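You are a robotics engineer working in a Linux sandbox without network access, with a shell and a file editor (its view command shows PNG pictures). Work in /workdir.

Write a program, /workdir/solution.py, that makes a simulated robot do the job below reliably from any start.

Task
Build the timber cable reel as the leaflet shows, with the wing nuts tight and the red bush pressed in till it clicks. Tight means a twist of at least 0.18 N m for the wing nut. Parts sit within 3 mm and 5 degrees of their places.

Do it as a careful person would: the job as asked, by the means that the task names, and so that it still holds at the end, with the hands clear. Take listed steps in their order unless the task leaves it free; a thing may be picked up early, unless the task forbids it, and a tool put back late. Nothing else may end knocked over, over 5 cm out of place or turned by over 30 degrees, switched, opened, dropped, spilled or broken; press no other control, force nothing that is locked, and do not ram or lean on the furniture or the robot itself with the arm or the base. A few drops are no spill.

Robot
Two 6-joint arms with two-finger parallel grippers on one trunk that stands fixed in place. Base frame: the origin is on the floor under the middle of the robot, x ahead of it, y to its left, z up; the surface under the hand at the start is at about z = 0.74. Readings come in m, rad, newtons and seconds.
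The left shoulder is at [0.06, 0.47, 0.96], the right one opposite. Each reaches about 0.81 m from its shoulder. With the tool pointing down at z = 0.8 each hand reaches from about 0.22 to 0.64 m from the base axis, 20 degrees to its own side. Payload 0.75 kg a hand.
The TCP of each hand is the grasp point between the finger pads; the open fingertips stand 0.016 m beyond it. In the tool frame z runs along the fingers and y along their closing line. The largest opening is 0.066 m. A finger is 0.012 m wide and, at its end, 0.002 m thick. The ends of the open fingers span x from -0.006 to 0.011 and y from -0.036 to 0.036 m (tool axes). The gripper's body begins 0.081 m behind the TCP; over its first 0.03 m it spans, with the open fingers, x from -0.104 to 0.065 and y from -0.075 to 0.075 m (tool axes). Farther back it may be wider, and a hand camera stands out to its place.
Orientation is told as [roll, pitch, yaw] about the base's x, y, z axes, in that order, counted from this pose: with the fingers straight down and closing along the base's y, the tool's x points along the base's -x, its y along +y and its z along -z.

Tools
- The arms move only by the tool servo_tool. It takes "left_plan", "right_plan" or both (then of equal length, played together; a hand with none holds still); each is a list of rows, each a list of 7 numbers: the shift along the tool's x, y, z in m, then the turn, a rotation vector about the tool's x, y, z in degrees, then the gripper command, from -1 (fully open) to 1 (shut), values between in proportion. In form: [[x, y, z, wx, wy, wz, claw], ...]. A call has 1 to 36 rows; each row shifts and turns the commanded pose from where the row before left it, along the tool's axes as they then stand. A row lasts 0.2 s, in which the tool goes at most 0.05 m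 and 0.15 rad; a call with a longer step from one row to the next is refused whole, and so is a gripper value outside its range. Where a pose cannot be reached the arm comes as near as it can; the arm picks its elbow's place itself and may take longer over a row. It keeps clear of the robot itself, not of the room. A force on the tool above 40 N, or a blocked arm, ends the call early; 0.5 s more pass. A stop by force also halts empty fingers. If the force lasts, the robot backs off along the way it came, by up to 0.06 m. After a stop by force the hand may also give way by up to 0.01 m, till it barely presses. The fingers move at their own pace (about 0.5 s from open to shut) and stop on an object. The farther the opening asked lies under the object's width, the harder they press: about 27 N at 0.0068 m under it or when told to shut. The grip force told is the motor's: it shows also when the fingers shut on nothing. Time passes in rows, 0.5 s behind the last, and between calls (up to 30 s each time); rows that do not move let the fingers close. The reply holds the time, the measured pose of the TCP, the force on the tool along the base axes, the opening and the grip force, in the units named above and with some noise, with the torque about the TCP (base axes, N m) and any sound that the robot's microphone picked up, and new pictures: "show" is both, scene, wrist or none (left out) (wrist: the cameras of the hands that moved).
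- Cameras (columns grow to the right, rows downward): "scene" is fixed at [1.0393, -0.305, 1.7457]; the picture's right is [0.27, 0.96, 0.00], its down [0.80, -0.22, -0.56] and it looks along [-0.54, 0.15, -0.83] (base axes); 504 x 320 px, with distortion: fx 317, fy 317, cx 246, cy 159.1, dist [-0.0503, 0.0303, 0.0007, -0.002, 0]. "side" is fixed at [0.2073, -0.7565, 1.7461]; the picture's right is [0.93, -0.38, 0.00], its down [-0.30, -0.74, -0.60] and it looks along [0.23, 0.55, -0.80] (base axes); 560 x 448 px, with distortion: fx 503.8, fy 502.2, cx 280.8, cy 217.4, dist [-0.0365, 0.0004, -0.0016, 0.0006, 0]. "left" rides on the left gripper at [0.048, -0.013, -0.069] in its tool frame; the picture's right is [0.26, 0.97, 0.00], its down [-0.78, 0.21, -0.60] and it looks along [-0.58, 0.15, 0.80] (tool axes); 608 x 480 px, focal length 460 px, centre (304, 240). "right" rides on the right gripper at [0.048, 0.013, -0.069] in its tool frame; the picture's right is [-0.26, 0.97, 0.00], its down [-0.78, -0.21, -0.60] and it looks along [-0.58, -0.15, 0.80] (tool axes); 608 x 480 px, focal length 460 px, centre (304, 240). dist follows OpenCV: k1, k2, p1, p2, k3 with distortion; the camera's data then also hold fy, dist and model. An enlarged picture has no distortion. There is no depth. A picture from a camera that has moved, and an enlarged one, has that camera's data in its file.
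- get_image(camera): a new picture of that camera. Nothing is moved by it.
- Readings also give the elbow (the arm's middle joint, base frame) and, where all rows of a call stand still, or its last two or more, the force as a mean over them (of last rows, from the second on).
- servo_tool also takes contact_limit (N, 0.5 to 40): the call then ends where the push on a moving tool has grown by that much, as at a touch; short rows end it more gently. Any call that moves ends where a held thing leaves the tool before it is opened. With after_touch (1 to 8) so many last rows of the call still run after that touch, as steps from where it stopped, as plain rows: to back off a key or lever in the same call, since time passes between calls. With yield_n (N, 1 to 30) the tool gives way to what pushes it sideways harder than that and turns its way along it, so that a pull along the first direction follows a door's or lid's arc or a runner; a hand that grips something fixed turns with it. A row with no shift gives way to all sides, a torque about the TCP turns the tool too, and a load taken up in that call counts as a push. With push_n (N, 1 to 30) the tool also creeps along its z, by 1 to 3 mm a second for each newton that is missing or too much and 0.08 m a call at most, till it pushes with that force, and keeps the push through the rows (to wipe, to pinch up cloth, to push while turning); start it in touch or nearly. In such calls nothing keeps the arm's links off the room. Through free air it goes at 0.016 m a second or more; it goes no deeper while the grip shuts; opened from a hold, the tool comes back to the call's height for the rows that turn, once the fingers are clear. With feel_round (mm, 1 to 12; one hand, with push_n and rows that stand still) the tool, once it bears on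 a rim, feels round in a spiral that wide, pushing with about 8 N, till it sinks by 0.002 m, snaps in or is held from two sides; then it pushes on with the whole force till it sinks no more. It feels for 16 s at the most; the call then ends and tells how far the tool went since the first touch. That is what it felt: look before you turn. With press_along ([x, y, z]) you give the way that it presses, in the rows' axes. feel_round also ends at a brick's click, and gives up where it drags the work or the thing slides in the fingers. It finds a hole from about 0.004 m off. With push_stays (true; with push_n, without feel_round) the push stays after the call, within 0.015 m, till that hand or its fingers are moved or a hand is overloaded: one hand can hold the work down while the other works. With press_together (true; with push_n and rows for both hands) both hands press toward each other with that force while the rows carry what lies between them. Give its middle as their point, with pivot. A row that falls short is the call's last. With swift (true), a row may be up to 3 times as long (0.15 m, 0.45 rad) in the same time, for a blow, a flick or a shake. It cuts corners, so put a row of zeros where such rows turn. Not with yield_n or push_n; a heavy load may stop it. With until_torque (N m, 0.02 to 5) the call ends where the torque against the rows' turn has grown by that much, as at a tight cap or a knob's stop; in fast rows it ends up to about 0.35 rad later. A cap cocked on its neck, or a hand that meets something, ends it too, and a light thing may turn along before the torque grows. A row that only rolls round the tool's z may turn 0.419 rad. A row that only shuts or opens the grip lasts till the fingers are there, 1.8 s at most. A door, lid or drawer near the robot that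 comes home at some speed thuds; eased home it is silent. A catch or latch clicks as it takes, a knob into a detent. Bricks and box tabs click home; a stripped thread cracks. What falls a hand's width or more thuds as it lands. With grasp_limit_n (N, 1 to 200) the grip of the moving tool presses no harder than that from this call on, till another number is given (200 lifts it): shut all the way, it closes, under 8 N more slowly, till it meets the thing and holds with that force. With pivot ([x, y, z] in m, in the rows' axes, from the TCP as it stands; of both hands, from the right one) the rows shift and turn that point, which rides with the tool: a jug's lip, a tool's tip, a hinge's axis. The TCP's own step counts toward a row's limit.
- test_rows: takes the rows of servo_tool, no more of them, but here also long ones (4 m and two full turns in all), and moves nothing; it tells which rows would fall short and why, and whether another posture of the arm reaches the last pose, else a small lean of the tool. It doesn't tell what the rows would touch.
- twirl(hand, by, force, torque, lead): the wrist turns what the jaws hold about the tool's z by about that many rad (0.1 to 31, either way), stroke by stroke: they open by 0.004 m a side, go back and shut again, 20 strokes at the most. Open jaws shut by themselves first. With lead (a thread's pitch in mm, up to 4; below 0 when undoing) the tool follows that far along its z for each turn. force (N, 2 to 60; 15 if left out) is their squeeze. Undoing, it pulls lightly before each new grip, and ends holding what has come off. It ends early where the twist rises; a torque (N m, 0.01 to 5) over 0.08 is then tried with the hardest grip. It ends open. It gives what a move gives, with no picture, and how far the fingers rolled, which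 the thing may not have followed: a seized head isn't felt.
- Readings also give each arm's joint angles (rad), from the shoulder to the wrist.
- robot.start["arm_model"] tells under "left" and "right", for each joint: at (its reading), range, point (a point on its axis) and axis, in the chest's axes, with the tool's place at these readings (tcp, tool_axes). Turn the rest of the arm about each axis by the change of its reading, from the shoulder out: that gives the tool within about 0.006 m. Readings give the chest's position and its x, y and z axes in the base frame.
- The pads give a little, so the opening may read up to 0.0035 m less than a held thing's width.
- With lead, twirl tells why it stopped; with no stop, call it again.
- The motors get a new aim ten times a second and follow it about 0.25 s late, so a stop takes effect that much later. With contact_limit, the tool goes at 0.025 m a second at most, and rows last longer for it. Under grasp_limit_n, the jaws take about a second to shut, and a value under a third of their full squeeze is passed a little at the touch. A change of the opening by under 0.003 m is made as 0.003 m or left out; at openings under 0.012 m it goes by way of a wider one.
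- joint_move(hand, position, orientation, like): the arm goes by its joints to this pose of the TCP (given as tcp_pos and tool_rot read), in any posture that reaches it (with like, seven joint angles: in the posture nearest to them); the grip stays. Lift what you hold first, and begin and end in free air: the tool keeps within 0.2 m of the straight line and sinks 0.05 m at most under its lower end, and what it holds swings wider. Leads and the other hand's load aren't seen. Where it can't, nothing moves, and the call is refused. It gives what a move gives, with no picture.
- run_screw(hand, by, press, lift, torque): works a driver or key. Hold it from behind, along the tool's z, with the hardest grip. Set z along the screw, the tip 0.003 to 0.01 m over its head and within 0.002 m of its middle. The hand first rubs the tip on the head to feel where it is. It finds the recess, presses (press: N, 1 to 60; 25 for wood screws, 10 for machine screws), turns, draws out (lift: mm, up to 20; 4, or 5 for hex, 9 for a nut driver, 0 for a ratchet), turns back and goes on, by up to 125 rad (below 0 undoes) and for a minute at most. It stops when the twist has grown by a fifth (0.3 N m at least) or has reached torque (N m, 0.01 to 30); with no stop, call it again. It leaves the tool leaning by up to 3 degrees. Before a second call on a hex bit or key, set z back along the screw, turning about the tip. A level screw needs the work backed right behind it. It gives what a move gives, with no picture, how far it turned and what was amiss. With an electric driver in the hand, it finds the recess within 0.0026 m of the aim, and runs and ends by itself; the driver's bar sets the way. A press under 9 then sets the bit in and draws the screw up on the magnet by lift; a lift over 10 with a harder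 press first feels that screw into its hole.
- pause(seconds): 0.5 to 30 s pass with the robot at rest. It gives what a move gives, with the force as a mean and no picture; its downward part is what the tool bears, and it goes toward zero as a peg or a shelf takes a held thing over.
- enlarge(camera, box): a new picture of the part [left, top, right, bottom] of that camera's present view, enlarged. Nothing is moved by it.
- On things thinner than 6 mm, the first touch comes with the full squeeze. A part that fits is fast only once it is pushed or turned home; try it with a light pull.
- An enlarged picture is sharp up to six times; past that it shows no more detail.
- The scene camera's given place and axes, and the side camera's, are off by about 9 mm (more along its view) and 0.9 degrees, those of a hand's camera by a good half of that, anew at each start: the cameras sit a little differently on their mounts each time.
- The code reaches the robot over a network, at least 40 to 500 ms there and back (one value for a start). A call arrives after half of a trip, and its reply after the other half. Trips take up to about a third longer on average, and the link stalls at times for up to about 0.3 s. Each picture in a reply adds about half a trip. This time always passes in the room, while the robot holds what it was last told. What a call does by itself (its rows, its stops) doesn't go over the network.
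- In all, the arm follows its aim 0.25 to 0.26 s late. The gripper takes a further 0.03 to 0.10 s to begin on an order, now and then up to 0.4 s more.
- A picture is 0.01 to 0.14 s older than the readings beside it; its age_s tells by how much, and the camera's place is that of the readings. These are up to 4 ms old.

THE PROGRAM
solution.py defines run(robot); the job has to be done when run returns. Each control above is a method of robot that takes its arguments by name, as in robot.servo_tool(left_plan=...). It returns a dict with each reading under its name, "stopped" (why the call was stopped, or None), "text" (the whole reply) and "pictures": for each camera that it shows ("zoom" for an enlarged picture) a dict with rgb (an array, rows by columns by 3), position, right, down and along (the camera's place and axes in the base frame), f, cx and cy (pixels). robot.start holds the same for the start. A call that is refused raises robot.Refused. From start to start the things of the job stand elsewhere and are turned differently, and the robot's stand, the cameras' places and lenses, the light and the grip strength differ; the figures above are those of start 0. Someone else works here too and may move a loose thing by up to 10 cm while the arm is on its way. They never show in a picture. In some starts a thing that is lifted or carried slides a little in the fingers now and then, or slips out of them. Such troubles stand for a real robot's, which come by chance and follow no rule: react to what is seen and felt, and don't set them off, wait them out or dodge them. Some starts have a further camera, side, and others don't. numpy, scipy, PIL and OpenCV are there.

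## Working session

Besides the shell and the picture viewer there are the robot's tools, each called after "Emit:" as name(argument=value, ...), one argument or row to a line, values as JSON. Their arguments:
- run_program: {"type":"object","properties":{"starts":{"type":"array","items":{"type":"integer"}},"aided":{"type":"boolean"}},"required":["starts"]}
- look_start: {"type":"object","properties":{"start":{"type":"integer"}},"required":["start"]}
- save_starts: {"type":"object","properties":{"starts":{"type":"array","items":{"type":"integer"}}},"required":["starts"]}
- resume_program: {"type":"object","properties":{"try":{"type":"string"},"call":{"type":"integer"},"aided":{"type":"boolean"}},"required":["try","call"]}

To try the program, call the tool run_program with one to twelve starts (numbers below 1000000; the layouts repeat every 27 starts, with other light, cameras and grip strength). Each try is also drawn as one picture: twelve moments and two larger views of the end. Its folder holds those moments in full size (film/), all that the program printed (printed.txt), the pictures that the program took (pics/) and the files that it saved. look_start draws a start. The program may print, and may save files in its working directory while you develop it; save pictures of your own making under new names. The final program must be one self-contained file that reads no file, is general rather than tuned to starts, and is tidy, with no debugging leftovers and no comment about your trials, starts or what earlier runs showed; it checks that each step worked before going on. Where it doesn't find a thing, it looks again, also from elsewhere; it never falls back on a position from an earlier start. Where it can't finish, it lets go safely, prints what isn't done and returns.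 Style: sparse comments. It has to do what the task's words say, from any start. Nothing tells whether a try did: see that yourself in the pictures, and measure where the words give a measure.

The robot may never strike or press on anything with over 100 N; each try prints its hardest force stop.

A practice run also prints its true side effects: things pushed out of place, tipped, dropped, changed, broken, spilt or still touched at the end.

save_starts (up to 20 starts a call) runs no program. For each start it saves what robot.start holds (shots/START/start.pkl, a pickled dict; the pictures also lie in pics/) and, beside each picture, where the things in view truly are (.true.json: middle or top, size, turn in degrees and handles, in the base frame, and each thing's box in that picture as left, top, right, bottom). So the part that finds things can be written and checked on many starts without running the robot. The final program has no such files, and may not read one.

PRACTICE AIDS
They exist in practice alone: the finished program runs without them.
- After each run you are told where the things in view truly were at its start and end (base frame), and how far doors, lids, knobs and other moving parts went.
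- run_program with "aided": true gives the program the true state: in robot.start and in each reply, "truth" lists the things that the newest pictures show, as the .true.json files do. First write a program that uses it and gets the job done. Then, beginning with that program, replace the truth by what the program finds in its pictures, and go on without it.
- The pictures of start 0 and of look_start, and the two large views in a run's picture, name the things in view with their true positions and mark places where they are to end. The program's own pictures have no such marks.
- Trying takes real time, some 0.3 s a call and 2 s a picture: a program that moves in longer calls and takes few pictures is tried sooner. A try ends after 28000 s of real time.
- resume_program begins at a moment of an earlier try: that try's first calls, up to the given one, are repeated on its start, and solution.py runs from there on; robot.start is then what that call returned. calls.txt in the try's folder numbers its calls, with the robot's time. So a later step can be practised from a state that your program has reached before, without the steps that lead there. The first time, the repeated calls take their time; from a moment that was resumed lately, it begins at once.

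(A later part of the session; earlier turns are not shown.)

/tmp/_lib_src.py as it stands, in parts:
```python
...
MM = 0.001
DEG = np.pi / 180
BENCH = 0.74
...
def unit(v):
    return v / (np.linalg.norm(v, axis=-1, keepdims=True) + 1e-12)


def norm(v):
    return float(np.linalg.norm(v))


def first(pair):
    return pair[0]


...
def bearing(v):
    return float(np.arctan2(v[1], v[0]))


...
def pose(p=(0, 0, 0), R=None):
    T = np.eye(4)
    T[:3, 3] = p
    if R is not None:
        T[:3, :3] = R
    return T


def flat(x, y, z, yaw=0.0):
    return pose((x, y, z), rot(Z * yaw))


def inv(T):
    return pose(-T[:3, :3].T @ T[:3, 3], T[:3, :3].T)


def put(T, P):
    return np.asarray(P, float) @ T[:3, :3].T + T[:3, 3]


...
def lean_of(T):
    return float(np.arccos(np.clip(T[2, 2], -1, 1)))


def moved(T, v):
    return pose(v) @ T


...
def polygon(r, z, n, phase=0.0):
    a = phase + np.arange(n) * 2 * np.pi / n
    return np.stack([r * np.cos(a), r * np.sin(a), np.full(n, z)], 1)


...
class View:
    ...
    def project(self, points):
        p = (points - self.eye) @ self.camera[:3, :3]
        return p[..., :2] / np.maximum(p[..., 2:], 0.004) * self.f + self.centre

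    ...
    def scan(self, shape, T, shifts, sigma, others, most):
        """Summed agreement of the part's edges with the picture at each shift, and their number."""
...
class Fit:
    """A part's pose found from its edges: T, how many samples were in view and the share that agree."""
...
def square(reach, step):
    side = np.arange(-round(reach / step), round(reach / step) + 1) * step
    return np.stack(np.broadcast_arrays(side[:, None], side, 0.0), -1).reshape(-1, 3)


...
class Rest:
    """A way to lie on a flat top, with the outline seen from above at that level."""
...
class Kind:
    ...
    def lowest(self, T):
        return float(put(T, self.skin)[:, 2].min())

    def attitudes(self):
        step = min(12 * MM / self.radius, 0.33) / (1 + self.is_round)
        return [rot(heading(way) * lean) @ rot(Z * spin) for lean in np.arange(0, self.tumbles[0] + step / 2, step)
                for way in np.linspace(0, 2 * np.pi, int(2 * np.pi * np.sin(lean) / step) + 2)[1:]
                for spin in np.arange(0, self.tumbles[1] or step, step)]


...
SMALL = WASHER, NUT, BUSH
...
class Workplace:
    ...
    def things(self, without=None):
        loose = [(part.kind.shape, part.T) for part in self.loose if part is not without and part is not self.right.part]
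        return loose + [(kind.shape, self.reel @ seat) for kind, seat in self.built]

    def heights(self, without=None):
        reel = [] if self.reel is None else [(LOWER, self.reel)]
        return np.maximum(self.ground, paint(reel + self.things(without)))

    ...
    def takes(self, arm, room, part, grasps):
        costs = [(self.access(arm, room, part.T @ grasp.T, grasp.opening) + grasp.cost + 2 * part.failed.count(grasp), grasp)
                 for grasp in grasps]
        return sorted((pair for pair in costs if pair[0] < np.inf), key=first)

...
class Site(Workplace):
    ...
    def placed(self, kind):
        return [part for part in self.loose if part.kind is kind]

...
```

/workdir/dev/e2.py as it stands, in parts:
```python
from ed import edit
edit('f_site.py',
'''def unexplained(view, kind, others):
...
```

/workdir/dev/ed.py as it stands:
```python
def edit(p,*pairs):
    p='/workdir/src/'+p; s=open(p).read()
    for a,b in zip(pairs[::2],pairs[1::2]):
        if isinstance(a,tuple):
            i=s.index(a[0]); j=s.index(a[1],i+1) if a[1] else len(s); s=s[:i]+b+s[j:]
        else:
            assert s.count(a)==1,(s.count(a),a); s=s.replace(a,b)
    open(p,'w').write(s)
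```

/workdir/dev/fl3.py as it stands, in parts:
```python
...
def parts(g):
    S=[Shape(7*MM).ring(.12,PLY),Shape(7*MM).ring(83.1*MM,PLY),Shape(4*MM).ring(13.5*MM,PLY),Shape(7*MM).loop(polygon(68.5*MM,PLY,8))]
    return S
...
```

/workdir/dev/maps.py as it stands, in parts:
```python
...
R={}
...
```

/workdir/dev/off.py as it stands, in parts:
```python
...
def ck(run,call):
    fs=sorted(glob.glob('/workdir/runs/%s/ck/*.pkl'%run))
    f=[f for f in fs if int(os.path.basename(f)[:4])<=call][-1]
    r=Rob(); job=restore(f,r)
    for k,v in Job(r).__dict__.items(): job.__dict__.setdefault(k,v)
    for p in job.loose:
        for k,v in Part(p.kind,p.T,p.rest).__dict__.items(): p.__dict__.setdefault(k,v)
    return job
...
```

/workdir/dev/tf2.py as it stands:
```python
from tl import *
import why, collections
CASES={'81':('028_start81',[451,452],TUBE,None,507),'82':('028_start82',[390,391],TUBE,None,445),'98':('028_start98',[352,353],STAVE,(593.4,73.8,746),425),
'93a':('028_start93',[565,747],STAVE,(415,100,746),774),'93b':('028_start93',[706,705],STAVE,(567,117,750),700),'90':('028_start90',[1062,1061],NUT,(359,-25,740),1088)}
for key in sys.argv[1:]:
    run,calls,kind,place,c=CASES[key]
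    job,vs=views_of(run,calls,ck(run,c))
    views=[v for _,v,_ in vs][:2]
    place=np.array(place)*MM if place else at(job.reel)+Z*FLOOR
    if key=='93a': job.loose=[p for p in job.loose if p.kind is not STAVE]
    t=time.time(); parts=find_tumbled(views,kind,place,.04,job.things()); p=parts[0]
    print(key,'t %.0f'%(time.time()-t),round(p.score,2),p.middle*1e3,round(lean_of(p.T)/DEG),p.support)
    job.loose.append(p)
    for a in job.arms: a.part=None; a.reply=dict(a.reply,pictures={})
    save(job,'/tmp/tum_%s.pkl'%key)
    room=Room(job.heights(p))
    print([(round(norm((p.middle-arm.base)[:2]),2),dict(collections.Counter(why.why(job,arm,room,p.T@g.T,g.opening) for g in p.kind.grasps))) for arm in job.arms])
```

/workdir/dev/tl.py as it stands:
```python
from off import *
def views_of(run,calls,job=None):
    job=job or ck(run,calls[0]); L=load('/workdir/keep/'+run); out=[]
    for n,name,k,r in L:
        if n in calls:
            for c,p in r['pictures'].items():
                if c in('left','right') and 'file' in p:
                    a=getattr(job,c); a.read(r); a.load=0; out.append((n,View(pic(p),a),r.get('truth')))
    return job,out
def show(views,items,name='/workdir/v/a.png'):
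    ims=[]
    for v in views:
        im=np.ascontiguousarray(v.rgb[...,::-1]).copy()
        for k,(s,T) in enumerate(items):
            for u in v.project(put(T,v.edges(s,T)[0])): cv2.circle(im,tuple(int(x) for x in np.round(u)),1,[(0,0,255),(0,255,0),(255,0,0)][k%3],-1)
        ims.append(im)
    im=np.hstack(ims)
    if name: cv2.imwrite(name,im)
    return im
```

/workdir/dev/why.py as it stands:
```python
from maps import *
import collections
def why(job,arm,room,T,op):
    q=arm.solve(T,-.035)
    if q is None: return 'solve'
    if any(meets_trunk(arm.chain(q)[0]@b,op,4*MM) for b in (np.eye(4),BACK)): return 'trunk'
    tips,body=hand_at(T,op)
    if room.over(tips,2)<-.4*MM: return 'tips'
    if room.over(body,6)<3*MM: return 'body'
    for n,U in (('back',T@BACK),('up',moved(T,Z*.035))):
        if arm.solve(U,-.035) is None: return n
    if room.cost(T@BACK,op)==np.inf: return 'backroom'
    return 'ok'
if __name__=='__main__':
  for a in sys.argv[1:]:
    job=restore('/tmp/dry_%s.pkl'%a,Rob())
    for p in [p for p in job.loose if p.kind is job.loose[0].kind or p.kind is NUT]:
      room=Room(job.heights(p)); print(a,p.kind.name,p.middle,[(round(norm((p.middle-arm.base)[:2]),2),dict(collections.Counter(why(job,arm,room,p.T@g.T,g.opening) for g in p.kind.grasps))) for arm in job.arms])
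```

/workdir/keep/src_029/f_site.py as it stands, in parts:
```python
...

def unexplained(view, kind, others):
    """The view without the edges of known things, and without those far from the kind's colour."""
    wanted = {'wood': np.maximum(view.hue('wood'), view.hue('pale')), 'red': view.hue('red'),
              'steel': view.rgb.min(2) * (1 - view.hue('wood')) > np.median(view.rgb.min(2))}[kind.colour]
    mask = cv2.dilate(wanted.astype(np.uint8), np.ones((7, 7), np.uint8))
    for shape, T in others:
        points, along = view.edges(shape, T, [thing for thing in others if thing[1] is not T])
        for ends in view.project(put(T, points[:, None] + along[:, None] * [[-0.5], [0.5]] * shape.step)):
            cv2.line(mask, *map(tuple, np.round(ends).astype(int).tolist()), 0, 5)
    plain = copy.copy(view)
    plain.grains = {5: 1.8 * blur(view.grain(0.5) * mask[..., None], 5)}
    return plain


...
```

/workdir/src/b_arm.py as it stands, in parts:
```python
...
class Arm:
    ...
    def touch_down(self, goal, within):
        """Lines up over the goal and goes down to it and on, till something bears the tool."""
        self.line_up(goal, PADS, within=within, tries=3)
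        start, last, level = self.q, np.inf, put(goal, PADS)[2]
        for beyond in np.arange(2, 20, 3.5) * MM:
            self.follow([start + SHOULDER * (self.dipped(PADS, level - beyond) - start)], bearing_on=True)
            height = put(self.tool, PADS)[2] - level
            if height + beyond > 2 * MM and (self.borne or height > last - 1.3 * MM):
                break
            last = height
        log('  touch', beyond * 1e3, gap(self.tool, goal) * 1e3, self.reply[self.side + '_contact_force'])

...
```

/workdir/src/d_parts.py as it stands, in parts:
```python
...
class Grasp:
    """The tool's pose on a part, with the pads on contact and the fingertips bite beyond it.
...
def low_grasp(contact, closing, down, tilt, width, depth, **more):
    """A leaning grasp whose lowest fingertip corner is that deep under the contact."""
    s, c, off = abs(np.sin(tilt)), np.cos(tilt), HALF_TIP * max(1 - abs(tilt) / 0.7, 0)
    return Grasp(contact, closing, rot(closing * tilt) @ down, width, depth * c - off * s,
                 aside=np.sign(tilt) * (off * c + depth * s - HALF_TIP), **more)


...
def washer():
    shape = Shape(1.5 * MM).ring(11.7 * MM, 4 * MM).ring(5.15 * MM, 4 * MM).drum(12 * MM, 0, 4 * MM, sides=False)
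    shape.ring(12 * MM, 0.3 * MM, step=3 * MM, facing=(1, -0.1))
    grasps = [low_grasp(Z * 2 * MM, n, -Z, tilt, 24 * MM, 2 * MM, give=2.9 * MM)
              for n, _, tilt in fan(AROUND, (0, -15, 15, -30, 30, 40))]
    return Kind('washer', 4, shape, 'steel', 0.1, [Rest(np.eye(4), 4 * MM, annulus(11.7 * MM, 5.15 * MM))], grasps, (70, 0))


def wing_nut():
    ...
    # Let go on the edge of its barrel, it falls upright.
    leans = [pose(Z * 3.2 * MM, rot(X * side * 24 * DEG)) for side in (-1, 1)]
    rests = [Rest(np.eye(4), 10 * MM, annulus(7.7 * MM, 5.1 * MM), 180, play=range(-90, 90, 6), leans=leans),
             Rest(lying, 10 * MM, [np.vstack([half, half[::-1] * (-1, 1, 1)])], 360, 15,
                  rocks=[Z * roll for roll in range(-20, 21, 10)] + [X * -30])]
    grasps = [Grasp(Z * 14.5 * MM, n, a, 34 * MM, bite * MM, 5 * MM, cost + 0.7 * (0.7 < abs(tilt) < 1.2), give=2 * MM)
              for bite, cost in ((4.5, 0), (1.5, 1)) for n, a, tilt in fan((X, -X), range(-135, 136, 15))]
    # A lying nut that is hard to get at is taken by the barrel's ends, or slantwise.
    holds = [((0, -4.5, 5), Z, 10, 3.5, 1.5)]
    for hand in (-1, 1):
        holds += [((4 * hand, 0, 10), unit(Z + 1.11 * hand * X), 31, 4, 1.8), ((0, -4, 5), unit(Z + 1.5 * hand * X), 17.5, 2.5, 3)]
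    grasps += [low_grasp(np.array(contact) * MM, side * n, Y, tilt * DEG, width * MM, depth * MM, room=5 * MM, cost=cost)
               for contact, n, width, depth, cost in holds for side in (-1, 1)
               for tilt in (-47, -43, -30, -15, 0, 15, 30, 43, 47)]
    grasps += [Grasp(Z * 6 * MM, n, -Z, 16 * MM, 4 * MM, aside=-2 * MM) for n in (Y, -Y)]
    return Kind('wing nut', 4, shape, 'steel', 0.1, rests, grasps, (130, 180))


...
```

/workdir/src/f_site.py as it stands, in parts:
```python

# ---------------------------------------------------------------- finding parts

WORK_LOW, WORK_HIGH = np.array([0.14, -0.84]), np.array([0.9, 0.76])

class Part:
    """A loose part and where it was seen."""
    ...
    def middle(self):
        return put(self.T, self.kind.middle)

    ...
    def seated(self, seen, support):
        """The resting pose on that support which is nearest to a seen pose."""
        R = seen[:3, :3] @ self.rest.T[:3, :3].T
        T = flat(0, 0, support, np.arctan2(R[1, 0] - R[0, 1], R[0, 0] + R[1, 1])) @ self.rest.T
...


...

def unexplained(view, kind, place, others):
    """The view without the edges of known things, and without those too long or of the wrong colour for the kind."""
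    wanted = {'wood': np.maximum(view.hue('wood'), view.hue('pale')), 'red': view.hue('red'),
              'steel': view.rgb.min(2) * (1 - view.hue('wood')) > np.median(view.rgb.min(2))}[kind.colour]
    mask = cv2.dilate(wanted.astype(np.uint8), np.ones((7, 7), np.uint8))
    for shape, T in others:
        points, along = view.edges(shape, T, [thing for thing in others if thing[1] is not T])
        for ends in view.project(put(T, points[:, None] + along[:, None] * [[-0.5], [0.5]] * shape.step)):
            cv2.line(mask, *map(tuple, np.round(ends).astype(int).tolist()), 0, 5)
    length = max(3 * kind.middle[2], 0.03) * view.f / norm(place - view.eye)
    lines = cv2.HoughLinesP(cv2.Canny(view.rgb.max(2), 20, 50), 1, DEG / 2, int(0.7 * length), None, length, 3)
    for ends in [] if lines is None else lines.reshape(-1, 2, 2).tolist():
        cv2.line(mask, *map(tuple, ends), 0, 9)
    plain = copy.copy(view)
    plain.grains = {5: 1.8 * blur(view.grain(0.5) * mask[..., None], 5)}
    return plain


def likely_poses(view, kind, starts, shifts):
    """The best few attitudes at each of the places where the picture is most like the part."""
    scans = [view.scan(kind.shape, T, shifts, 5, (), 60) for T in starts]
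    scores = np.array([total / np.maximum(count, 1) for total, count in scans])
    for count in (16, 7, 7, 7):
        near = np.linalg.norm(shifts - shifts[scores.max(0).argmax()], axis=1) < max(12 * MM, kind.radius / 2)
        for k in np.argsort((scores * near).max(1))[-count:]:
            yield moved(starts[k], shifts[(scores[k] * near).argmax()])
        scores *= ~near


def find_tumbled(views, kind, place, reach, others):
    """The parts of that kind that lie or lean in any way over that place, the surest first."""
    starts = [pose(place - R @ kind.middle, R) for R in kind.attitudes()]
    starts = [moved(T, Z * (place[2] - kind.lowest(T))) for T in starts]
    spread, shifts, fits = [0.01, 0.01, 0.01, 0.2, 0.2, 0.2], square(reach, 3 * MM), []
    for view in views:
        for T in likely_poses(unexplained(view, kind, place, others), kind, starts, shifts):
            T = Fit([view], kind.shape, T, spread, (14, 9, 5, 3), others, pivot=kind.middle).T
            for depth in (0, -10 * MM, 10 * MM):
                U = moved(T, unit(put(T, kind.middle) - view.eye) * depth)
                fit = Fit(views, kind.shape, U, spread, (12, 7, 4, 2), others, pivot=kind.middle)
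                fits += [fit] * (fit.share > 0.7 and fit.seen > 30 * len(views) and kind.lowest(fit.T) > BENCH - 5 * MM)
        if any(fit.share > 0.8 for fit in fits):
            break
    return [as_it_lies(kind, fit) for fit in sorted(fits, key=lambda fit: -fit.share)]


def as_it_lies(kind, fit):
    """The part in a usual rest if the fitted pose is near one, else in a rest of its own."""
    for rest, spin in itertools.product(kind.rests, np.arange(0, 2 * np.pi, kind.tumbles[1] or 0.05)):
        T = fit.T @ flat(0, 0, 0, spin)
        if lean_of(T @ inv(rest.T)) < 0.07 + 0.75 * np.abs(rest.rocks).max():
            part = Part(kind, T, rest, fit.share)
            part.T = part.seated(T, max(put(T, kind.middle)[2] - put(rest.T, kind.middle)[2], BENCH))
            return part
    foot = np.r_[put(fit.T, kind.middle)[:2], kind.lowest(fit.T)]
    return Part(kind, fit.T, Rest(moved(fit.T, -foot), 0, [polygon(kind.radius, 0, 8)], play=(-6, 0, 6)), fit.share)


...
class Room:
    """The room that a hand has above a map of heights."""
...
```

```bash
cd /workdir/dev; cat > tf7.py <<'EOF'
from tl import *
C=[('029_start125',c,k,p,r) for c,k,p,r in (((370,371),364,(637.2,-40),.05),((379,380),364,(645.8,-25.9),.025),((833,835),833,(645.2,-29.1),.025),((839,840),833,(644.7,-27.9),.05),((845,847),844,(644.6,-26.5),.025),((851,853),844,(643.9,-26.8),.025),((943,945),943,(646,-26),.025),((983,985),943,(639.5,-14.8),.025),((534,535),530,(642.2,-348.3),.025))]+[('028_start90',(1062,1061),1088,(359,-25),.04)]
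D=[]
for run,calls,c,place,reach in C:
    job,vs=views_of(run,calls,ck(run,c)); views=[v for _,v,_ in vs]; place=np.r_[place,740]*MM
    job.loose=[p for p in job.loose if p.kind is not NUT or norm(p.middle-place)>.03]
    D.append((calls,views,place,reach,job.things()))
if __name__=='__main__':
  ims=[]
  for calls,views,place,reach,others in D:
    t=time.time(); parts=find_tumbled(views,NUT,place,reach,others); print(calls,len(views),'t %.0f'%(time.time()-t),[(round(p.score,2),(p.middle*1e3).round(1).tolist(),round(lean_of(p.T)/DEG),p.rest in NUT.rests) for p in parts[:1]],flush=True)
    col=[]
    for v in (views*2)[:2]:
        im=show([v],[(NUT.shape,p.T) for p in parts[:1]],None); u=np.clip(v.project(place+Z*.008).astype(int),70,400); col.append(im[u[1]-70:u[1]+70,u[0]-70:u[0]+70])
    ims.append(np.vstack(col))
  cv2.imwrite('/workdir/v/a.png',np.hstack(ims))
EOF
cat > e3.py <<'EOF'
from ed import edit
edit('f_site.py',
('def likely_poses(','def as_it_lies'),
'''def likely_poses(view, kind, starts, shifts):
    """The best few attitudes at each of the places where the picture is most like the part."""
    scans = [view.scan(kind.shape, T, shifts, 5, (), 60) for T in starts]
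    scores = np.array([total / np.maximum(count, 1) for total, count in scans])
    rank = scores.max(0) - (kind in SMALL) * 0.6 * (scores.max(0) - scores.mean(0))
    for count in (40, 25, 15, 15):
        near = np.linalg.norm(shifts - shifts[rank.argmax()], axis=1) < max(10 * MM, kind.radius / 2)
        for k in np.argsort((scores * near).max(1))[-count:]:
            yield moved(starts[k], shifts[(scores[k] * near).argmax()])
        scores, rank = scores * ~near, rank * ~near


def find_tumbled(views, kind, place, reach, others):
    """The parts of that kind that lie or lean in any way over that place, the surest first."""
    starts = [pose(place - R @ kind.middle, R) for R in kind.attitudes()]
    starts = [moved(T, Z * (place[2] - kind.lowest(T))) for T in starts]
    spread, shifts, fits = [0.01, 0.01, 0.01, 0.2, 0.2, 0.2], square(reach, 3 * MM), []
    for view in views:
        rough = [Fit([view], kind.shape, T, spread, (14, 9, 5, 3), others, pivot=kind.middle)
                 for T in likely_poses(unexplained(view, kind, place, others), kind, starts, shifts)]
        for single, depth in itertools.product(sorted(rough, key=lambda fit: fit.share)[-12:], (0, -10 * MM, 10 * MM)):
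            T = moved(single.T, unit(put(single.T, kind.middle) - view.eye) * depth)
            fit = Fit(views, kind.shape, T, spread, (12, 7, 4, 2), others, pivot=kind.middle)
            fits += [fit] * (fit.share > 0.7 and fit.seen > 30 * len(views) and kind.lowest(fit.T) > BENCH - 5 * MM)
        if any(fit.share > 0.8 for fit in fits):
            break
    return [as_it_lies(kind, fit) for fit in sorted(fits, key=lambda fit: -fit.share)]


''')
EOF
python3 e3.py; python3 tf7.py
```

```text
(370, 371) 2 t 10 []
(379, 380) 2 t 2 [(0.89, [644.8, -27.8, 748.0], 90, True)]
(833, 835) 2 t 4 []
(839, 840) 2 t 6 [(0.92, [641.4, -27.2, 748.0], 90, True)]
(845, 847) 2 t 5 []
(851, 853) 2 t 5 []
(943, 945) 2 t 5 []
(983, 985) 2 t 5 []
(534, 535) 2 t 5 [(0.78, [642.6, -348.8, 746.9], 118, False)]
(1062, 1061) 1 t 4 [(0.85, [357.7, -33.1, 754.3], 73, False)]
```

View /workdir/v/a.png

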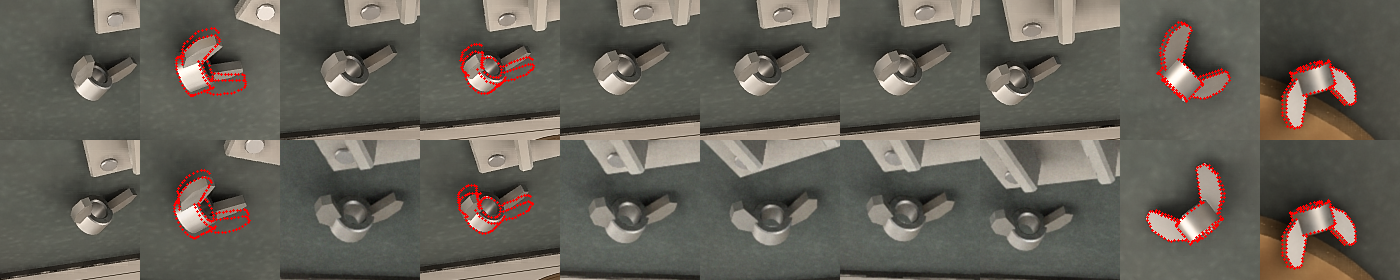

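```bash
cd /workdir/dev; cat > tf8.py <<'EOF'
from tf7 import *
kind=NUT;spread=[0.01, 0.01, 0.01, 0.2, 0.2, 0.2]
for calls,views,place,reach,others in D[:8]:
    starts = [pose(place - R @ kind.middle, R) for R in kind.attitudes()]
    starts = [moved(T, Z * (place[2] - kind.lowest(T))) for T in starts]
    shifts=square(reach,3*MM)
    for view in views:
        rough = [Fit([view], kind.shape, T, spread, (14, 9, 5, 3), others, pivot=kind.middle) for T in likely_poses(unexplained(view, kind, place, others), kind, starts, shifts)]
        r=sorted(rough,key=lambda f:-f.share)[:3]
        print(calls,round(norm(view.eye-place),2),[(round(f.share,2),(put(f.T,kind.middle)*1e3).round().tolist(),round(lean_of(f.T)/DEG),round(Fit(views, kind.shape, f.T, spread, (12, 7, 4, 2), others, pivot=kind.middle).share,2)) for f in r])
EOF
python3 tf8.py
```

```text
(370, 371) 0.21 [(0.51, [593.0, -28.0, 761.0], 130, 0.36), (0.49, [597.0, -7.0, 746.0], 43, 0.38), (0.48, [591.0, -20.0, 760.0], 135, 0.39)]
(370, 371) 0.21 [(0.52, [609.0, 1.0, 751.0], 86, 0.37), (0.47, [604.0, 7.0, 754.0], 101, 0.37), (0.46, [603.0, 4.0, 754.0], 92, 0.31)]
(379, 380) 0.19 [(0.88, [643.0, -29.0, 748.0], 90, 0.88), (0.65, [644.0, -29.0, 747.0], 88, 0.87), (0.62, [640.0, -31.0, 750.0], 93, 0.65)]
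(379, 380) 0.19 [(0.88, [643.0, -28.0, 747.0], 90, 0.88), (0.61, [645.0, -28.0, 746.0], 87, 0.88), (0.61, [651.0, -26.0, 741.0], 84, 0.88)]
(833, 835) 0.19 [(0.94, [644.0, -28.0, 747.0], 90, 0.61), (0.69, [642.0, -28.0, 747.0], 95, 0.51), (0.65, [641.0, -28.0, 748.0], 96, 0.49)]
(833, 835) 0.19 [(0.82, [643.0, -26.0, 750.0], 90, 0.59), (0.82, [643.0, -26.0, 750.0], 90, 0.59), (0.78, [644.0, -27.0, 749.0], 91, 0.61)]
(839, 840) 0.21 [(0.82, [640.0, -27.0, 747.0], 90, 0.91), (0.71, [688.0, -70.0, 750.0], 89, 0.65), (0.69, [680.0, -65.0, 754.0], 71, 0.72)]
(839, 840) 0.22 [(0.75, [685.0, -78.0, 751.0], 82, 0.75), (0.72, [683.0, -80.0, 752.0], 73, 0.73), (0.71, [644.0, -28.0, 745.0], 94, 0.91)]
(845, 847) 0.19 [(0.68, [642.0, -28.0, 746.0], 95, 0.54), (0.65, [639.0, -27.0, 749.0], 92, 0.53), (0.64, [639.0, -28.0, 747.0], 95, 0.5)]
(845, 847) 0.19 [(0.85, [644.0, -26.0, 750.0], 91, 0.64), (0.84, [644.0, -26.0, 750.0], 91, 0.64), (0.83, [644.0, -26.0, 750.0], 91, 0.64)]
(851, 853) 0.19 [(0.7, [641.0, -28.0, 747.0], 89, 0.52), (0.69, [643.0, -28.0, 746.0], 95, 0.48), (0.67, [644.0, -28.0, 745.0], 96, 0.44)]
(851, 853) 0.19 [(0.8, [644.0, -26.0, 750.0], 91, 0.64), (0.8, [644.0, -26.0, 750.0], 91, 0.64), (0.79, [644.0, -26.0, 750.0], 91, 0.62)]
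(943, 945) 0.19 [(0.71, [644.0, -27.0, 747.0], 89, 0.6), (0.7, [641.0, -27.0, 749.0], 89, 0.57), (0.68, [643.0, -28.0, 746.0], 95, 0.49)]
(943, 945) 0.19 [(0.85, [644.0, -26.0, 750.0], 90, 0.68), (0.82, [644.0, -26.0, 750.0], 90, 0.68), (0.79, [645.0, -27.0, 749.0], 91, 0.6)]
(983, 985) 0.19 [(0.75, [641.0, -27.0, 748.0], 93, 0.54), (0.74, [642.0, -27.0, 747.0], 91, 0.49), (0.68, [648.0, -29.0, 745.0], 124, 0.54)]
(983, 985) 0.19 [(0.81, [643.0, -26.0, 751.0], 91, 0.64), (0.8, [643.0, -26.0, 751.0], 90, 0.63), (0.79, [645.0, -26.0, 750.0], 91, 0.63)]
```

```bash
cd /workdir/dev; cat > e4.py <<'EOF'
from ed import edit
edit('f_site.py',
'''    rank = scores.max(0) - (kind in SMALL) * 0.6 * (scores.max(0) - scores.mean(0))
''','''    rank = scores.max(0) / (1 + np.linalg.norm(shifts, axis=1) / 0.04)
''',
'''            fit = Fit(views, kind.shape, T, spread, (12, 7, 4, 2), others, pivot=kind.middle)
''','''            fit = Fit(views, kind.shape, T, spread, (12, 7, 4, 2), others, pivot=kind.middle)
            fit.share = np.mean([Fit([one], kind.shape, fit.T, spread / 10, (5, 3, 2), others, pivot=kind.middle).share
                                 for one in views])
''',
'''    spread, shifts, fits = [0.01, 0.01, 0.01, 0.2, 0.2, 0.2], square(reach, 3 * MM), []
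''','''    spread, shifts, fits = np.repeat([0.01, 0.2], 3), square(reach, 3 * MM), []
    shifts = shifts[np.linalg.norm(shifts, axis=1) < 1.1 * reach]
''',
('    length = max(3 * kind.middle[2]','    plain = copy.copy(view)'),'',
'''def unexplained(view, kind, place, others):
    """The view without the edges of known things, and without those too long or of the wrong colour for the kind."""''',
'''def unexplained(view, kind, others):
    """The view without the edges of known things, and without those far from the kind's colour."""''',
'unexplained(view, kind, place, others), kind','unexplained(view, kind, others), kind')
EOF
python3 e4.py; python3 tf7.py; python3 tf2.py 81 82 98 93a 93b | grep " t "
cat > tf9.py <<'EOF'
from tl import *
for calls,c,place in (((375,376),364,(595.9,126.3,758)),((854,855),844,(710.6,21.5,748)),((892,893),892,(604.6,80.9,746)),((1017,1018),1017,(607.5,172.6,746)),((839,840),833,(690,-60,740))):
    job,vs=views_of('029_start125',calls,ck('029_start125',c)); views=[v for _,v,_ in vs]
    job.loose=[p for p in job.loose if p.kind is not NUT]
    print(calls,[(round(p.score,2),(p.middle*1e3).round().tolist(),round(lean_of(p.T)/DEG)) for p in find_tumbled(views,NUT,np.array(place)*MM,.025,job.things())[:2]])
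EOF
python3 tf9.py
```

```text
81 t 3 0.89 [ 397.32 -197.82  805.3 ] 23 0.7478803329480005
82 t 3 0.86 [ 364.73 -122.23  803.18] 22 0.7455871395832064Traceback (most recent call last):
  File "/workdir/dev/tf7.py", line 11, in <module>
    t=time.time(); parts=find_tumbled(views,NUT,place,reach,others); print(calls,len(views),'t %.0f'%(time.time()-t),[(round(p.score,2),(p.middle*1e3).round(1).tolist(),round(lean_of(p.T)/DEG),p.rest in NUT.rests) for p in parts[:1]],flush=True)
                         ~~~~~~~~~~~~^^^^^^^^^^^^^^^^^^^^^^^^^^^^^^
  File "/tmp/_lib_src.py", line 1303, in find_tumbled
    fits += [fit] * (fit.share > 0.7 and fit.seen > 30 * len(views) and kind.lowest(fit.T) > BENCH - 5 * MM)
            ~~~~~~^~~~~~~~~~~~~~~~~~~~~~~~~~~~~~~~~~~~~~~~~~~~~~~~~~~~~~~~~~~~~~~~~~~~~~~~~~~~~~~~~~~~~~~~~~
TypeError: can't multiply sequence by non-int of type 'numpy.bool'
Traceback (most recent call last):
  File "/workdir/dev/tf2.py", line 11, in <module>
    t=time.time(); parts=find_tumbled(views,kind,place,.04,job.things()); p=parts[0]
                         ~~~~~~~~~~~~^^^^^^^^^^^^^^^^^^^^^^^^^^^^^^^^^^^
  File "/tmp/_lib_src.py", line 1303, in find_tumbled
    fits += [fit] * (fit.share > 0.7 and fit.seen > 30 * len(views) and kind.lowest(fit.T) > BENCH - 5 * MM)
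            ~~~~~~^~~~~~~~~~~~~~~~~~~~~~~~~~~~~~~~~~~~~~~~~~~~~~~~~~~~~~~~~~~~~~~~~~~~~~~~~~~~~~~~~~~~~~~~~~
TypeError: can't multiply sequence by non-int of type 'numpy.bool'
Traceback (most recent call last):
  File "/workdir/dev/tf9.py", line 5, in <module>
    print(calls,[(round(p.score,2),(p.middle*1e3).round().tolist(),round(lean_of(p.T)/DEG)) for p in find_tumbled(views,NUT,np.array(place)*MM,.025,job.things())[:2]])
                                                                                                     ~~~~~~~~~~~~^^^^^^^^^^^^^^^^^^^^^^^^^^^^^^^^^^^^^^^^^^^^^^^^
  File "/tmp/_lib_src.py", line 1303, in find_tumbled
    fits += [fit] * (fit.share > 0.7 and fit.seen > 30 * len(views) and kind.lowest(fit.T) > BENCH - 5 * MM)
            ~~~~~~^~~~~~~~~~~~~~~~~~~~~~~~~~~~~~~~~~~~~~~~~~~~~~~~~~~~~~~~~~~~~~~~~~~~~~~~~~~~~~~~~~~~~~~~~~
TypeError: can't multiply sequence by non-int of type 'numpy.bool'
```

```bash
cd /workdir/dev; cat > e5.py <<'EOF'
from ed import edit
edit('f_site.py',
'''            fits += [fit] * (fit.share > 0.7 and fit.seen > 30 * len(views) and kind.lowest(fit.T) > BENCH - 5 * MM)
''','''            if fit.share > 0.7 and fit.seen > 30 * len(views) and kind.lowest(fit.T) > BENCH - 5 * MM:
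                fits.append(fit)
''')
EOF
python3 e5.py; python3 tf7.py; python3 tf2.py 81 82 98 93a 93b | grep " t "; python3 tf9.py; grep -n "\] \* [(b]" ../src/*.py
```

```text
(370, 371) 2 t 4 [(np.float64(0.93), [642.9, -27.4, 748.0], 90, True)]
(379, 380) 2 t 2 [(np.float64(0.9), [645.0, -27.8, 748.0], 90, True)]
(833, 835) 2 t 5 [(np.float64(0.7), [648.3, -28.7, 748.0], 90, True)]
(839, 840) 2 t 5 [(np.float64(0.92), [641.4, -27.2, 748.0], 90, True)]
(845, 847) 2 t 5 []
(851, 853) 2 t 5 []
(943, 945) 2 t 5 []
(983, 985) 2 t 5 []
(534, 535) 2 t 3 [(np.float64(0.82), [642.6, -348.8, 746.9], 118, False)]
(1062, 1061) 1 t 3 [(np.float64(0.82), [358.0, -33.5, 753.4], 73, False)]
81 t 3 0.89 [ 397.32 -197.82  805.3 ] 23 0.7478803329480005
82 t 3 0.86 [ 364.73 -122.23  803.18] 22 0.7455871395832064
98 t 27 0.97 [577.89  32.06 793.01] 35 0.7470424455072866
93a t 15 0.84 [415.38 103.48 766.72] 101 0.7461662881954406
93b t 14 0.86 [568.21 120.49 765.98] 90 0.7578788317697679
(375, 376) []
(854, 855) []
(892, 893) []
(1017, 1018) []
(839, 840) [(np.float64(0.75), [690.0, -50.0, 751.0], 90), (np.float64(0.73), [692.0, -51.0, 750.0], 90)]
../src/b_arm.py:166:            rows += [np.zeros(6)] * (0 if path else rest)
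../src/b_arm.py:186:            up = s[2] + self.links[2] * (s[5] - pointing[2])
../src/c_vision.py:266:        g = np.c_[normals, -(normals * xy).sum(1)] * (view.f / p[:, 2:]) @ view.camera[:3, :3].T
../src/d_parts.py:219:             Rest(lying, 10 * MM, [np.vstack([half, half[::-1] * (-1, 1, 1)])], 360, 15,
../src/f_site.py:133:                    found += [part] * (part.score > 0.3 and fit.seen > 20)
../src/g_hands.py:96:                        return up + middle + down[-2::-1] + [end] * bool(down)
../src/g_hands.py:324:                choices += [(cost + more + tilt ** 2, cost + more, grasp, goal, k)] * bool(tilt < leaning)
../src/g_hands.py:362:                    plans += [(cost, arm, grasp, goal, rest)] * bool(cost < np.inf)
../src/h_survey.py:154:            path = here + np.linspace(0, 1, 30)[:, None] * (target - here)
../src/i_job.py:88:            aside = goal[:3, :2] @ ASIDE[self.misses % len(ASIDE)] * (1, 1, 0)
../src/i_job.py:340:        levels = BENCH + np.array([0, FLOOR, PLY] + [DECK] * self.decked + [SEATS[kind][0][2, 3]] * (kind is UPPER))
```

```bash
cd /workdir/dev; cat > e6.py <<'EOF'
from ed import edit
edit('f_site.py',
('def find_tumbled(','    foot = np.r_'),
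'''def find_tumbled(views, kind, place, reach, others):
    """The parts of that kind that lie or lean in any way over that place, the surest first."""
    def fit(pictures, T, reaches, play=1.0):
        return Fit(pictures, kind.shape, T, play * np.repeat([0.01, 0.2], 3), reaches, others, pivot=kind.middle)

    starts = [pose(place - R @ kind.middle, R) for R in kind.attitudes()]
    starts = [moved(T, Z * (place[2] - kind.lowest(T))) for T in starts]
    shifts, found = np.array([shift for shift in square(reach, 3 * MM) if norm(shift) < 1.1 * reach]), []
    for view in views:
        rough = [fit([view], T, (14, 9, 5, 3)) for T in likely_poses(unexplained(view, kind, others), kind, starts, shifts)]
        for single in sorted(rough, key=lambda single: single.share)[-10:]:
            sight = unit(put(single.T, kind.middle) - view.eye)
            for T in [single.T] + [fit(views, moved(single.T, sight * d * MM), (12, 7, 4, 2)).T for d in (0, -10, 10)]:
                checks = [fit([one], T, (9, 5, 3, 2), 0.2) for one in views]
                share = np.mean([check.share for check in checks])
                if share > 0.7 and np.mean([check.seen for check in checks]) > 30 and kind.lowest(T) > BENCH - 5 * MM:
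                    found.append(as_it_lies(kind, T, share))
        if any(part.score > 0.85 for part in found):
            break
    return sorted(found, key=lambda part: -part.score)


def as_it_lies(kind, seen, score):
    """The part in a usual rest if the seen pose is near one, else in a rest of its own."""
    for rest, spin in itertools.product(kind.rests, np.arange(0, 2 * np.pi, kind.tumbles[1] or 0.05)):
        T = seen @ flat(0, 0, 0, spin)
        if lean_of(T @ inv(rest.T)) < 0.07 + 0.75 * np.abs(rest.rocks).max():
            part = Part(kind, T, rest, score)
            part.T = part.seated(T, max(put(T, kind.middle)[2] - put(rest.T, kind.middle)[2], BENCH))
            return part
''',
('    foot = np.r_[put(fit.T','\n\n# ------'),
'''    foot = np.r_[put(seen, kind.middle)[:2], kind.lowest(seen)]
    return Part(kind, seen, Rest(moved(seen, -foot), 0, [polygon(kind.radius, 0, 8)], play=(-6, 0, 6)), score)
''')
EOF
python3 e6.py; python3 tf7.py; python3 tf2.py 81 82 98 93a 93b | grep " t "; python3 tf9.py; sed -n '/def as_it_lies/,/^# --/p' ../src/f_site.py
```

```text
(370, 371) 2 t 6 [(np.float64(0.94), [646.0, -27.2, 748.0], 90, True)]
(379, 380) 2 t 3 [(np.float64(0.9), [644.6, -27.9, 748.0], 90, True)]
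(833, 835) 2 t 6 [(np.float64(0.91), [648.7, -29.0, 748.0], 90, True)]
(839, 840) 2 t 5 [(np.float64(0.92), [640.4, -27.1, 748.0], 90, True)]
(845, 847) 2 t 6 []
(851, 853) 2 t 6 []
(943, 945) 2 t 3 [(np.float64(0.89), [644.4, -27.1, 748.0], 90, True)]
(983, 985) 2 t 6 []
(534, 535) 2 t 6 [(np.float64(0.86), [642.7, -349.0, 746.2], 120, False)]
(1062, 1061) 1 t 4 [(np.float64(0.83), [358.0, -33.4, 753.5], 73, False)]
81 t 3 0.89 [ 397.41 -197.72  805.15] 23 0.7476970107581646
82 t 3 0.86 [ 364.75 -122.2   803.11] 22 0.7454988747068132
98 t 26 0.97 [577.89  32.06 793.01] 35 0.7470424455072866
93a t 14 0.86 [415.38 103.48 766.72] 101 0.7461662881954406
93b t 17 0.93 [568.4  119.72 765.07] 90 0.7569730298508298
(375, 376) []
(854, 855) []
(892, 893) []
(1017, 1018) []
(839, 840) [(np.float64(0.74), [690.0, -50.0, 751.0], 90), (np.float64(0.72), [692.0, -51.0, 750.0], 90)]
def as_it_lies(kind, seen, score):
    """The part in a usual rest if the seen pose is near one, else in a rest of its own."""
    for rest, spin in itertools.product(kind.rests, np.arange(0, 2 * np.pi, kind.tumbles[1] or 0.05)):
        T = seen @ flat(0, 0, 0, spin)
        if lean_of(T @ inv(rest.T)) < 0.07 + 0.75 * np.abs(rest.rocks).max():
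            part = Part(kind, T, rest, score)
            part.T = part.seated(T, max(put(T, kind.middle)[2] - put(rest.T, kind.middle)[2], BENCH))
            return part
    foot = np.r_[put(seen, kind.middle)[:2], kind.lowest(seen)]
    return Part(kind, seen, Rest(moved(seen, -foot), 0, [polygon(kind.radius, 0, 8)], play=(-6, 0, 6)), score)


# ---------------------------------------------------------------- the bench and what stands on it
```

```bash
cd /workdir/dev; cat > e7.py <<'EOF'
from ed import edit
edit('f_site.py','fit([one], T, (9, 5, 3, 2), 0.2)','fit([one], T, (14, 9, 5, 2), 0.3)','if share > 0.7 and np.mean','if share > (0.77 if kind in SMALL else 0.7) and np.mean',
'''                share = np.mean([check.share for check in checks])
                if share > (0.77 if kind in SMALL else 0.7) and np.mean([check.seen for check in checks]) > 30 and''',
'''                share, seen = np.mean([(check.share, check.seen) for check in checks], axis=0)
                if share > (0.77 if kind in SMALL else 0.7) and seen > 30 and''')
EOF
python3 e7.py; python3 tf7.py; python3 tf9.py
```

```text
(370, 371) 2 t 6 [(np.float64(0.93), [642.3, -27.3, 748.0], 90, True)]
(379, 380) 2 t 3 [(np.float64(0.9), [640.5, -30.5, 749.1], 90, True)]
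(833, 835) 2 t 3 [(np.float64(0.9), [643.7, -27.5, 748.0], 90, True)]
(839, 840) 2 t 6 [(np.float64(0.92), [641.6, -27.3, 748.0], 90, True)]
(845, 847) 2 t 6 [(np.float64(0.87), [649.4, -29.4, 748.0], 90, True)]
(851, 853) 2 t 6 [(np.float64(0.8), [648.6, -29.5, 748.0], 90, True)]
(943, 945) 2 t 3 [(np.float64(0.89), [644.4, -27.1, 748.0], 90, True)]
(983, 985) 2 t 6 [(np.float64(0.81), [649.4, -29.6, 748.0], 90, True)]
(534, 535) 2 t 6 [(np.float64(0.88), [641.7, -348.8, 748.0], 90, True)]
(1062, 1061) 1 t 4 [(np.float64(0.85), [357.7, -33.1, 754.2], 73, False)]
(375, 376) []
(854, 855) []
(892, 893) []
(1017, 1018) []
(839, 840) []
```

```bash
cd /workdir/dev; cat > e8.py <<'EOF'
from ed import edit
edit('d_parts.py',
('    holds = [((0, -4.5, 5)','    grasps += [Grasp(Z * 6 * MM'),
'''    holds = [((0, -4.5, 5), Z, 10, 3.5, 1.5)]
    for hand in (-1, 1):
        for contact, slant, width in (((4 * hand, 0, 10), 1.11, 31), ((hand, 0, 13.5), 2.1, 32.7)):
            holds += [(contact, unit(Z + slant * hand * X), width, depth, cost) for depth, cost in ((4, 1.8), (2, 3.5))]
    grasps += [low_grasp(np.array(contact) * MM, side * n, Y, way * tilt * DEG, width * MM, depth * MM, room=5 * MM, cost=cost)
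               for contact, n, width, depth, cost in holds for side in (-1, 1) for way in (-1, 1)
               for tilt in ((5, 28, 43, 47) if depth > 2 else (43, 47))]
''',
'give=2.9 * MM','give=3.1 * MM')
edit('b_arm.py',
'''            if height + beyond > 2 * MM and (self.borne or height > last - 1.3 * MM):''',
'''            borne = self.borne and (height < 1.5 * MM or last < np.inf)
            if height + beyond > 2 * MM and (borne or height > last - 1.3 * MM):''')
EOF
python3 e8.py; cat > t.py <<'EOF'
from why import *
print(len(NUT.grasps))
for run,call in (('029_start125',354),('028_start98',9999),(R[17],9999)):
    try: job=ck(run,call)
    except Exception as e: print(run,e); continue
    p=min(job.placed(NUT),key=lambda p:norm(p.middle[:2]-(.632,-.032)))
    job.loose=[q for q in job.loose if q.kind is NUT]
    room=Room(job.heights(p)); print(run,p.middle*1e3,np.degrees(bearing(p.T[:3,2])))
    for a in job.arms: print(a.side,[(round(c,1),round(g.tilt/DEG),round(g.width*1e3,1),g.cost) for c,g in job.takes(a,room,p,NUT.grasps)])
EOF
python3 t.py; cat dry.py
```

```text
190
029_start125 [636.55 -39.35 748.  ] -176.56054379677917
right [(np.float64(6.7), 49, 32.7, 3.5), (np.float64(7.3), 57, 31.0, 3.5)]
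left []
028_start98 [636.99 -39.45 748.  ] -176.89784905838275
right [(np.float64(6.7), 49, 32.7, 3.5), (np.float64(7.3), 57, 31.0, 3.5)]
left []
025_start44 [632.05 -31.87 748.  ] -177.1454759757901
right []
left []
"""Kinematic dry run of the planner over survey checkpoints."""
from maps import *
import off,lib,multiprocessing,traceback
EV=[]
def _log(*a):
    if a[0] in('pick','set','TROUBLE','fetch','shift','site','drag'): EV.append(a)
lib.log=_log
def follow(s,path,**k):
    path=list(path); s.parked=False
    for q in path:
        if meets_trunk(s.chain(q)[0],s.opening or s._w): EV.append(('TRUNK',s.side,at(s.true(q))*1e3)); break
    if path: s.q=path[-1]
    return True
Arm.follow=follow; Arm.send=lambda s,*a,**k:True; Arm._w=0.007
Arm.width=property(lambda s: s.opening if s.opening>0 else s._w)
Arm.twist=property(lambda s:0.0)
Arm.settle=lambda s,*a,**k:None
def dip(s,point,z,*a): s.q=s.dipped(point,z); return z
Arm.dip=dip
def press(s,goal,*a): s.glide(goal); return 0
Arm.press=press
def td(s,goal,w): s.line_up(goal,PADS); s.q=s.solve(goal,-.06)
Arm.touch_down=td
def roll(s,a,*x,**k): s.q=s.q+ROLL*a; return True
Arm.roll=roll; Arm.look=lambda s:True
_pick=Job.pick
def pick(s,arm,part,grasp): arm._w=grasp.width-1.5*MM; return _pick(s,arm,part,grasp)
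Job.pick=pick
_drag=Job.drag
def drag(s,t): s.right._w=.007; return _drag(s,t)
Job.drag=drag
Job.see=lambda s,v,part,*a:part.T
Job.see_reel=lambda s,*a,**k:s.reel
Job.see_held=lambda s,arm,v:(None,None)
Job.confirm=lambda s,*a:None
Job.find_reel=lambda s:s.view_of(s.right,at(s.reel),.36)
def aside(s,seat):
    if s.view_of(s.left, at(s.reel) + Z * 0.07, 0.36, lean=0.6, beside=True) is None: EV.append(('NOASIDE',))
    return s.reel@seat@inv(s.right.held)
Job.aim_from_aside=aside
def start_nut(s,seat):
    arm=s.right; seats = [moved(seat, Z * THREAD) @ flat(0, 0, 0, turn) for turn in TURNS]
    seat = min(seats, key=lambda seat: abs(arm.unchain(s.reel @ seat @ inv(arm.held))[5] + FIRST_TURN / 2))
    g=s.approach(seat,Z*.025); arm.line_up(g,at(arm.held)); return seat
Job.start_nut=start_nut
def wind(s,nut):
    arm=s.right; nut.T,arm.opening=s.reel@nut.begun,BY_WINGS.opening
    s.go(arm,s.by_wings(nut)@BACK); arm.glide(s.by_wings(nut)); arm.glide(arm.raised(arm.tool@BACK,0)); s.record(nut,moved(nut.begun,-Z*THREAD))
Job.wind=wind
Job.press_home=lambda s,b:s.record(b,b.begun)
def scatter(job,rng,kinds):
    for p in job.loose:
        if p.kind in kinds:
            h=job.heights(p); free=depth_in(job.top&(h==0))
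            for _ in range(500):
                if p.kind is NUT: xy=np.array([rng.uniform(.24,.7),rng.uniform(-.5,.45)])
                else: xy=p.middle[:2]+heading(rng.uniform(0,7))[:2]*rng.uniform(.03,.1)
                if free[cell_of(xy)]>(p.rest.extent+2*MM) and min(norm(xy-a.base[:2]) for a in job.arms)<.68 and xy[0]>.23:
                    p.T=flat(*xy,BENCH,rng.uniform(0,7))@p.rest.T; break
def one(arg):
    l,seed=arg; del EV[:]; job=ck(R[l],9999); t=time.process_time()
    for a in job.arms: a.parked=False
    if seed: scatter(job,np.random.default_rng(seed*100+l),(NUT,BUSH,TUBE) if seed%2==0 else (NUT,))
    err=None
    try:
        for i in range(90):
            if not job.step(): break
        else: raise Trouble('loop')
    except Exception as e:
        err=repr(e) if isinstance(e,Trouble) else traceback.format_exc()
        os.chdir('/tmp'); save(job,'/tmp/dry_%d_%d.pkl'%(l,seed))
    picks=[e for e in EV if e[0]=='pick']
    out='%2d/%d built %2d picks %s cpu %.0f'%(l,seed,len(job.built),' '.join('%s%d'%(k.name[:2],sum(e[2]==k.name for e in picks)) for k in KINDS),time.process_time()-t)
    out+=' '+str([e for e in EV if e[0] in('TRUNK','NOASIDE')][:2] or '')
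    if err: out+=' '+err+str([(p.kind.name[:4],np.round(p.middle[:2],3).tolist()) for p in job.loose if p.kind.name in err])
    if os.environ.get('V'): out+='\n'+'\n'.join(' '.join(map(str,e)) for e in EV)
    return out
if __name__=='__main__':
    seeds=[int(s) for s in sys.argv[1].split(',')]; ls=[int(a) for a in sys.argv[2:]] or sorted(R)
    with multiprocessing.Pool(2) as P:
        for o in P.imap(one,[(l,s) for s in seeds for l in ls]): print(o,flush=True)
```

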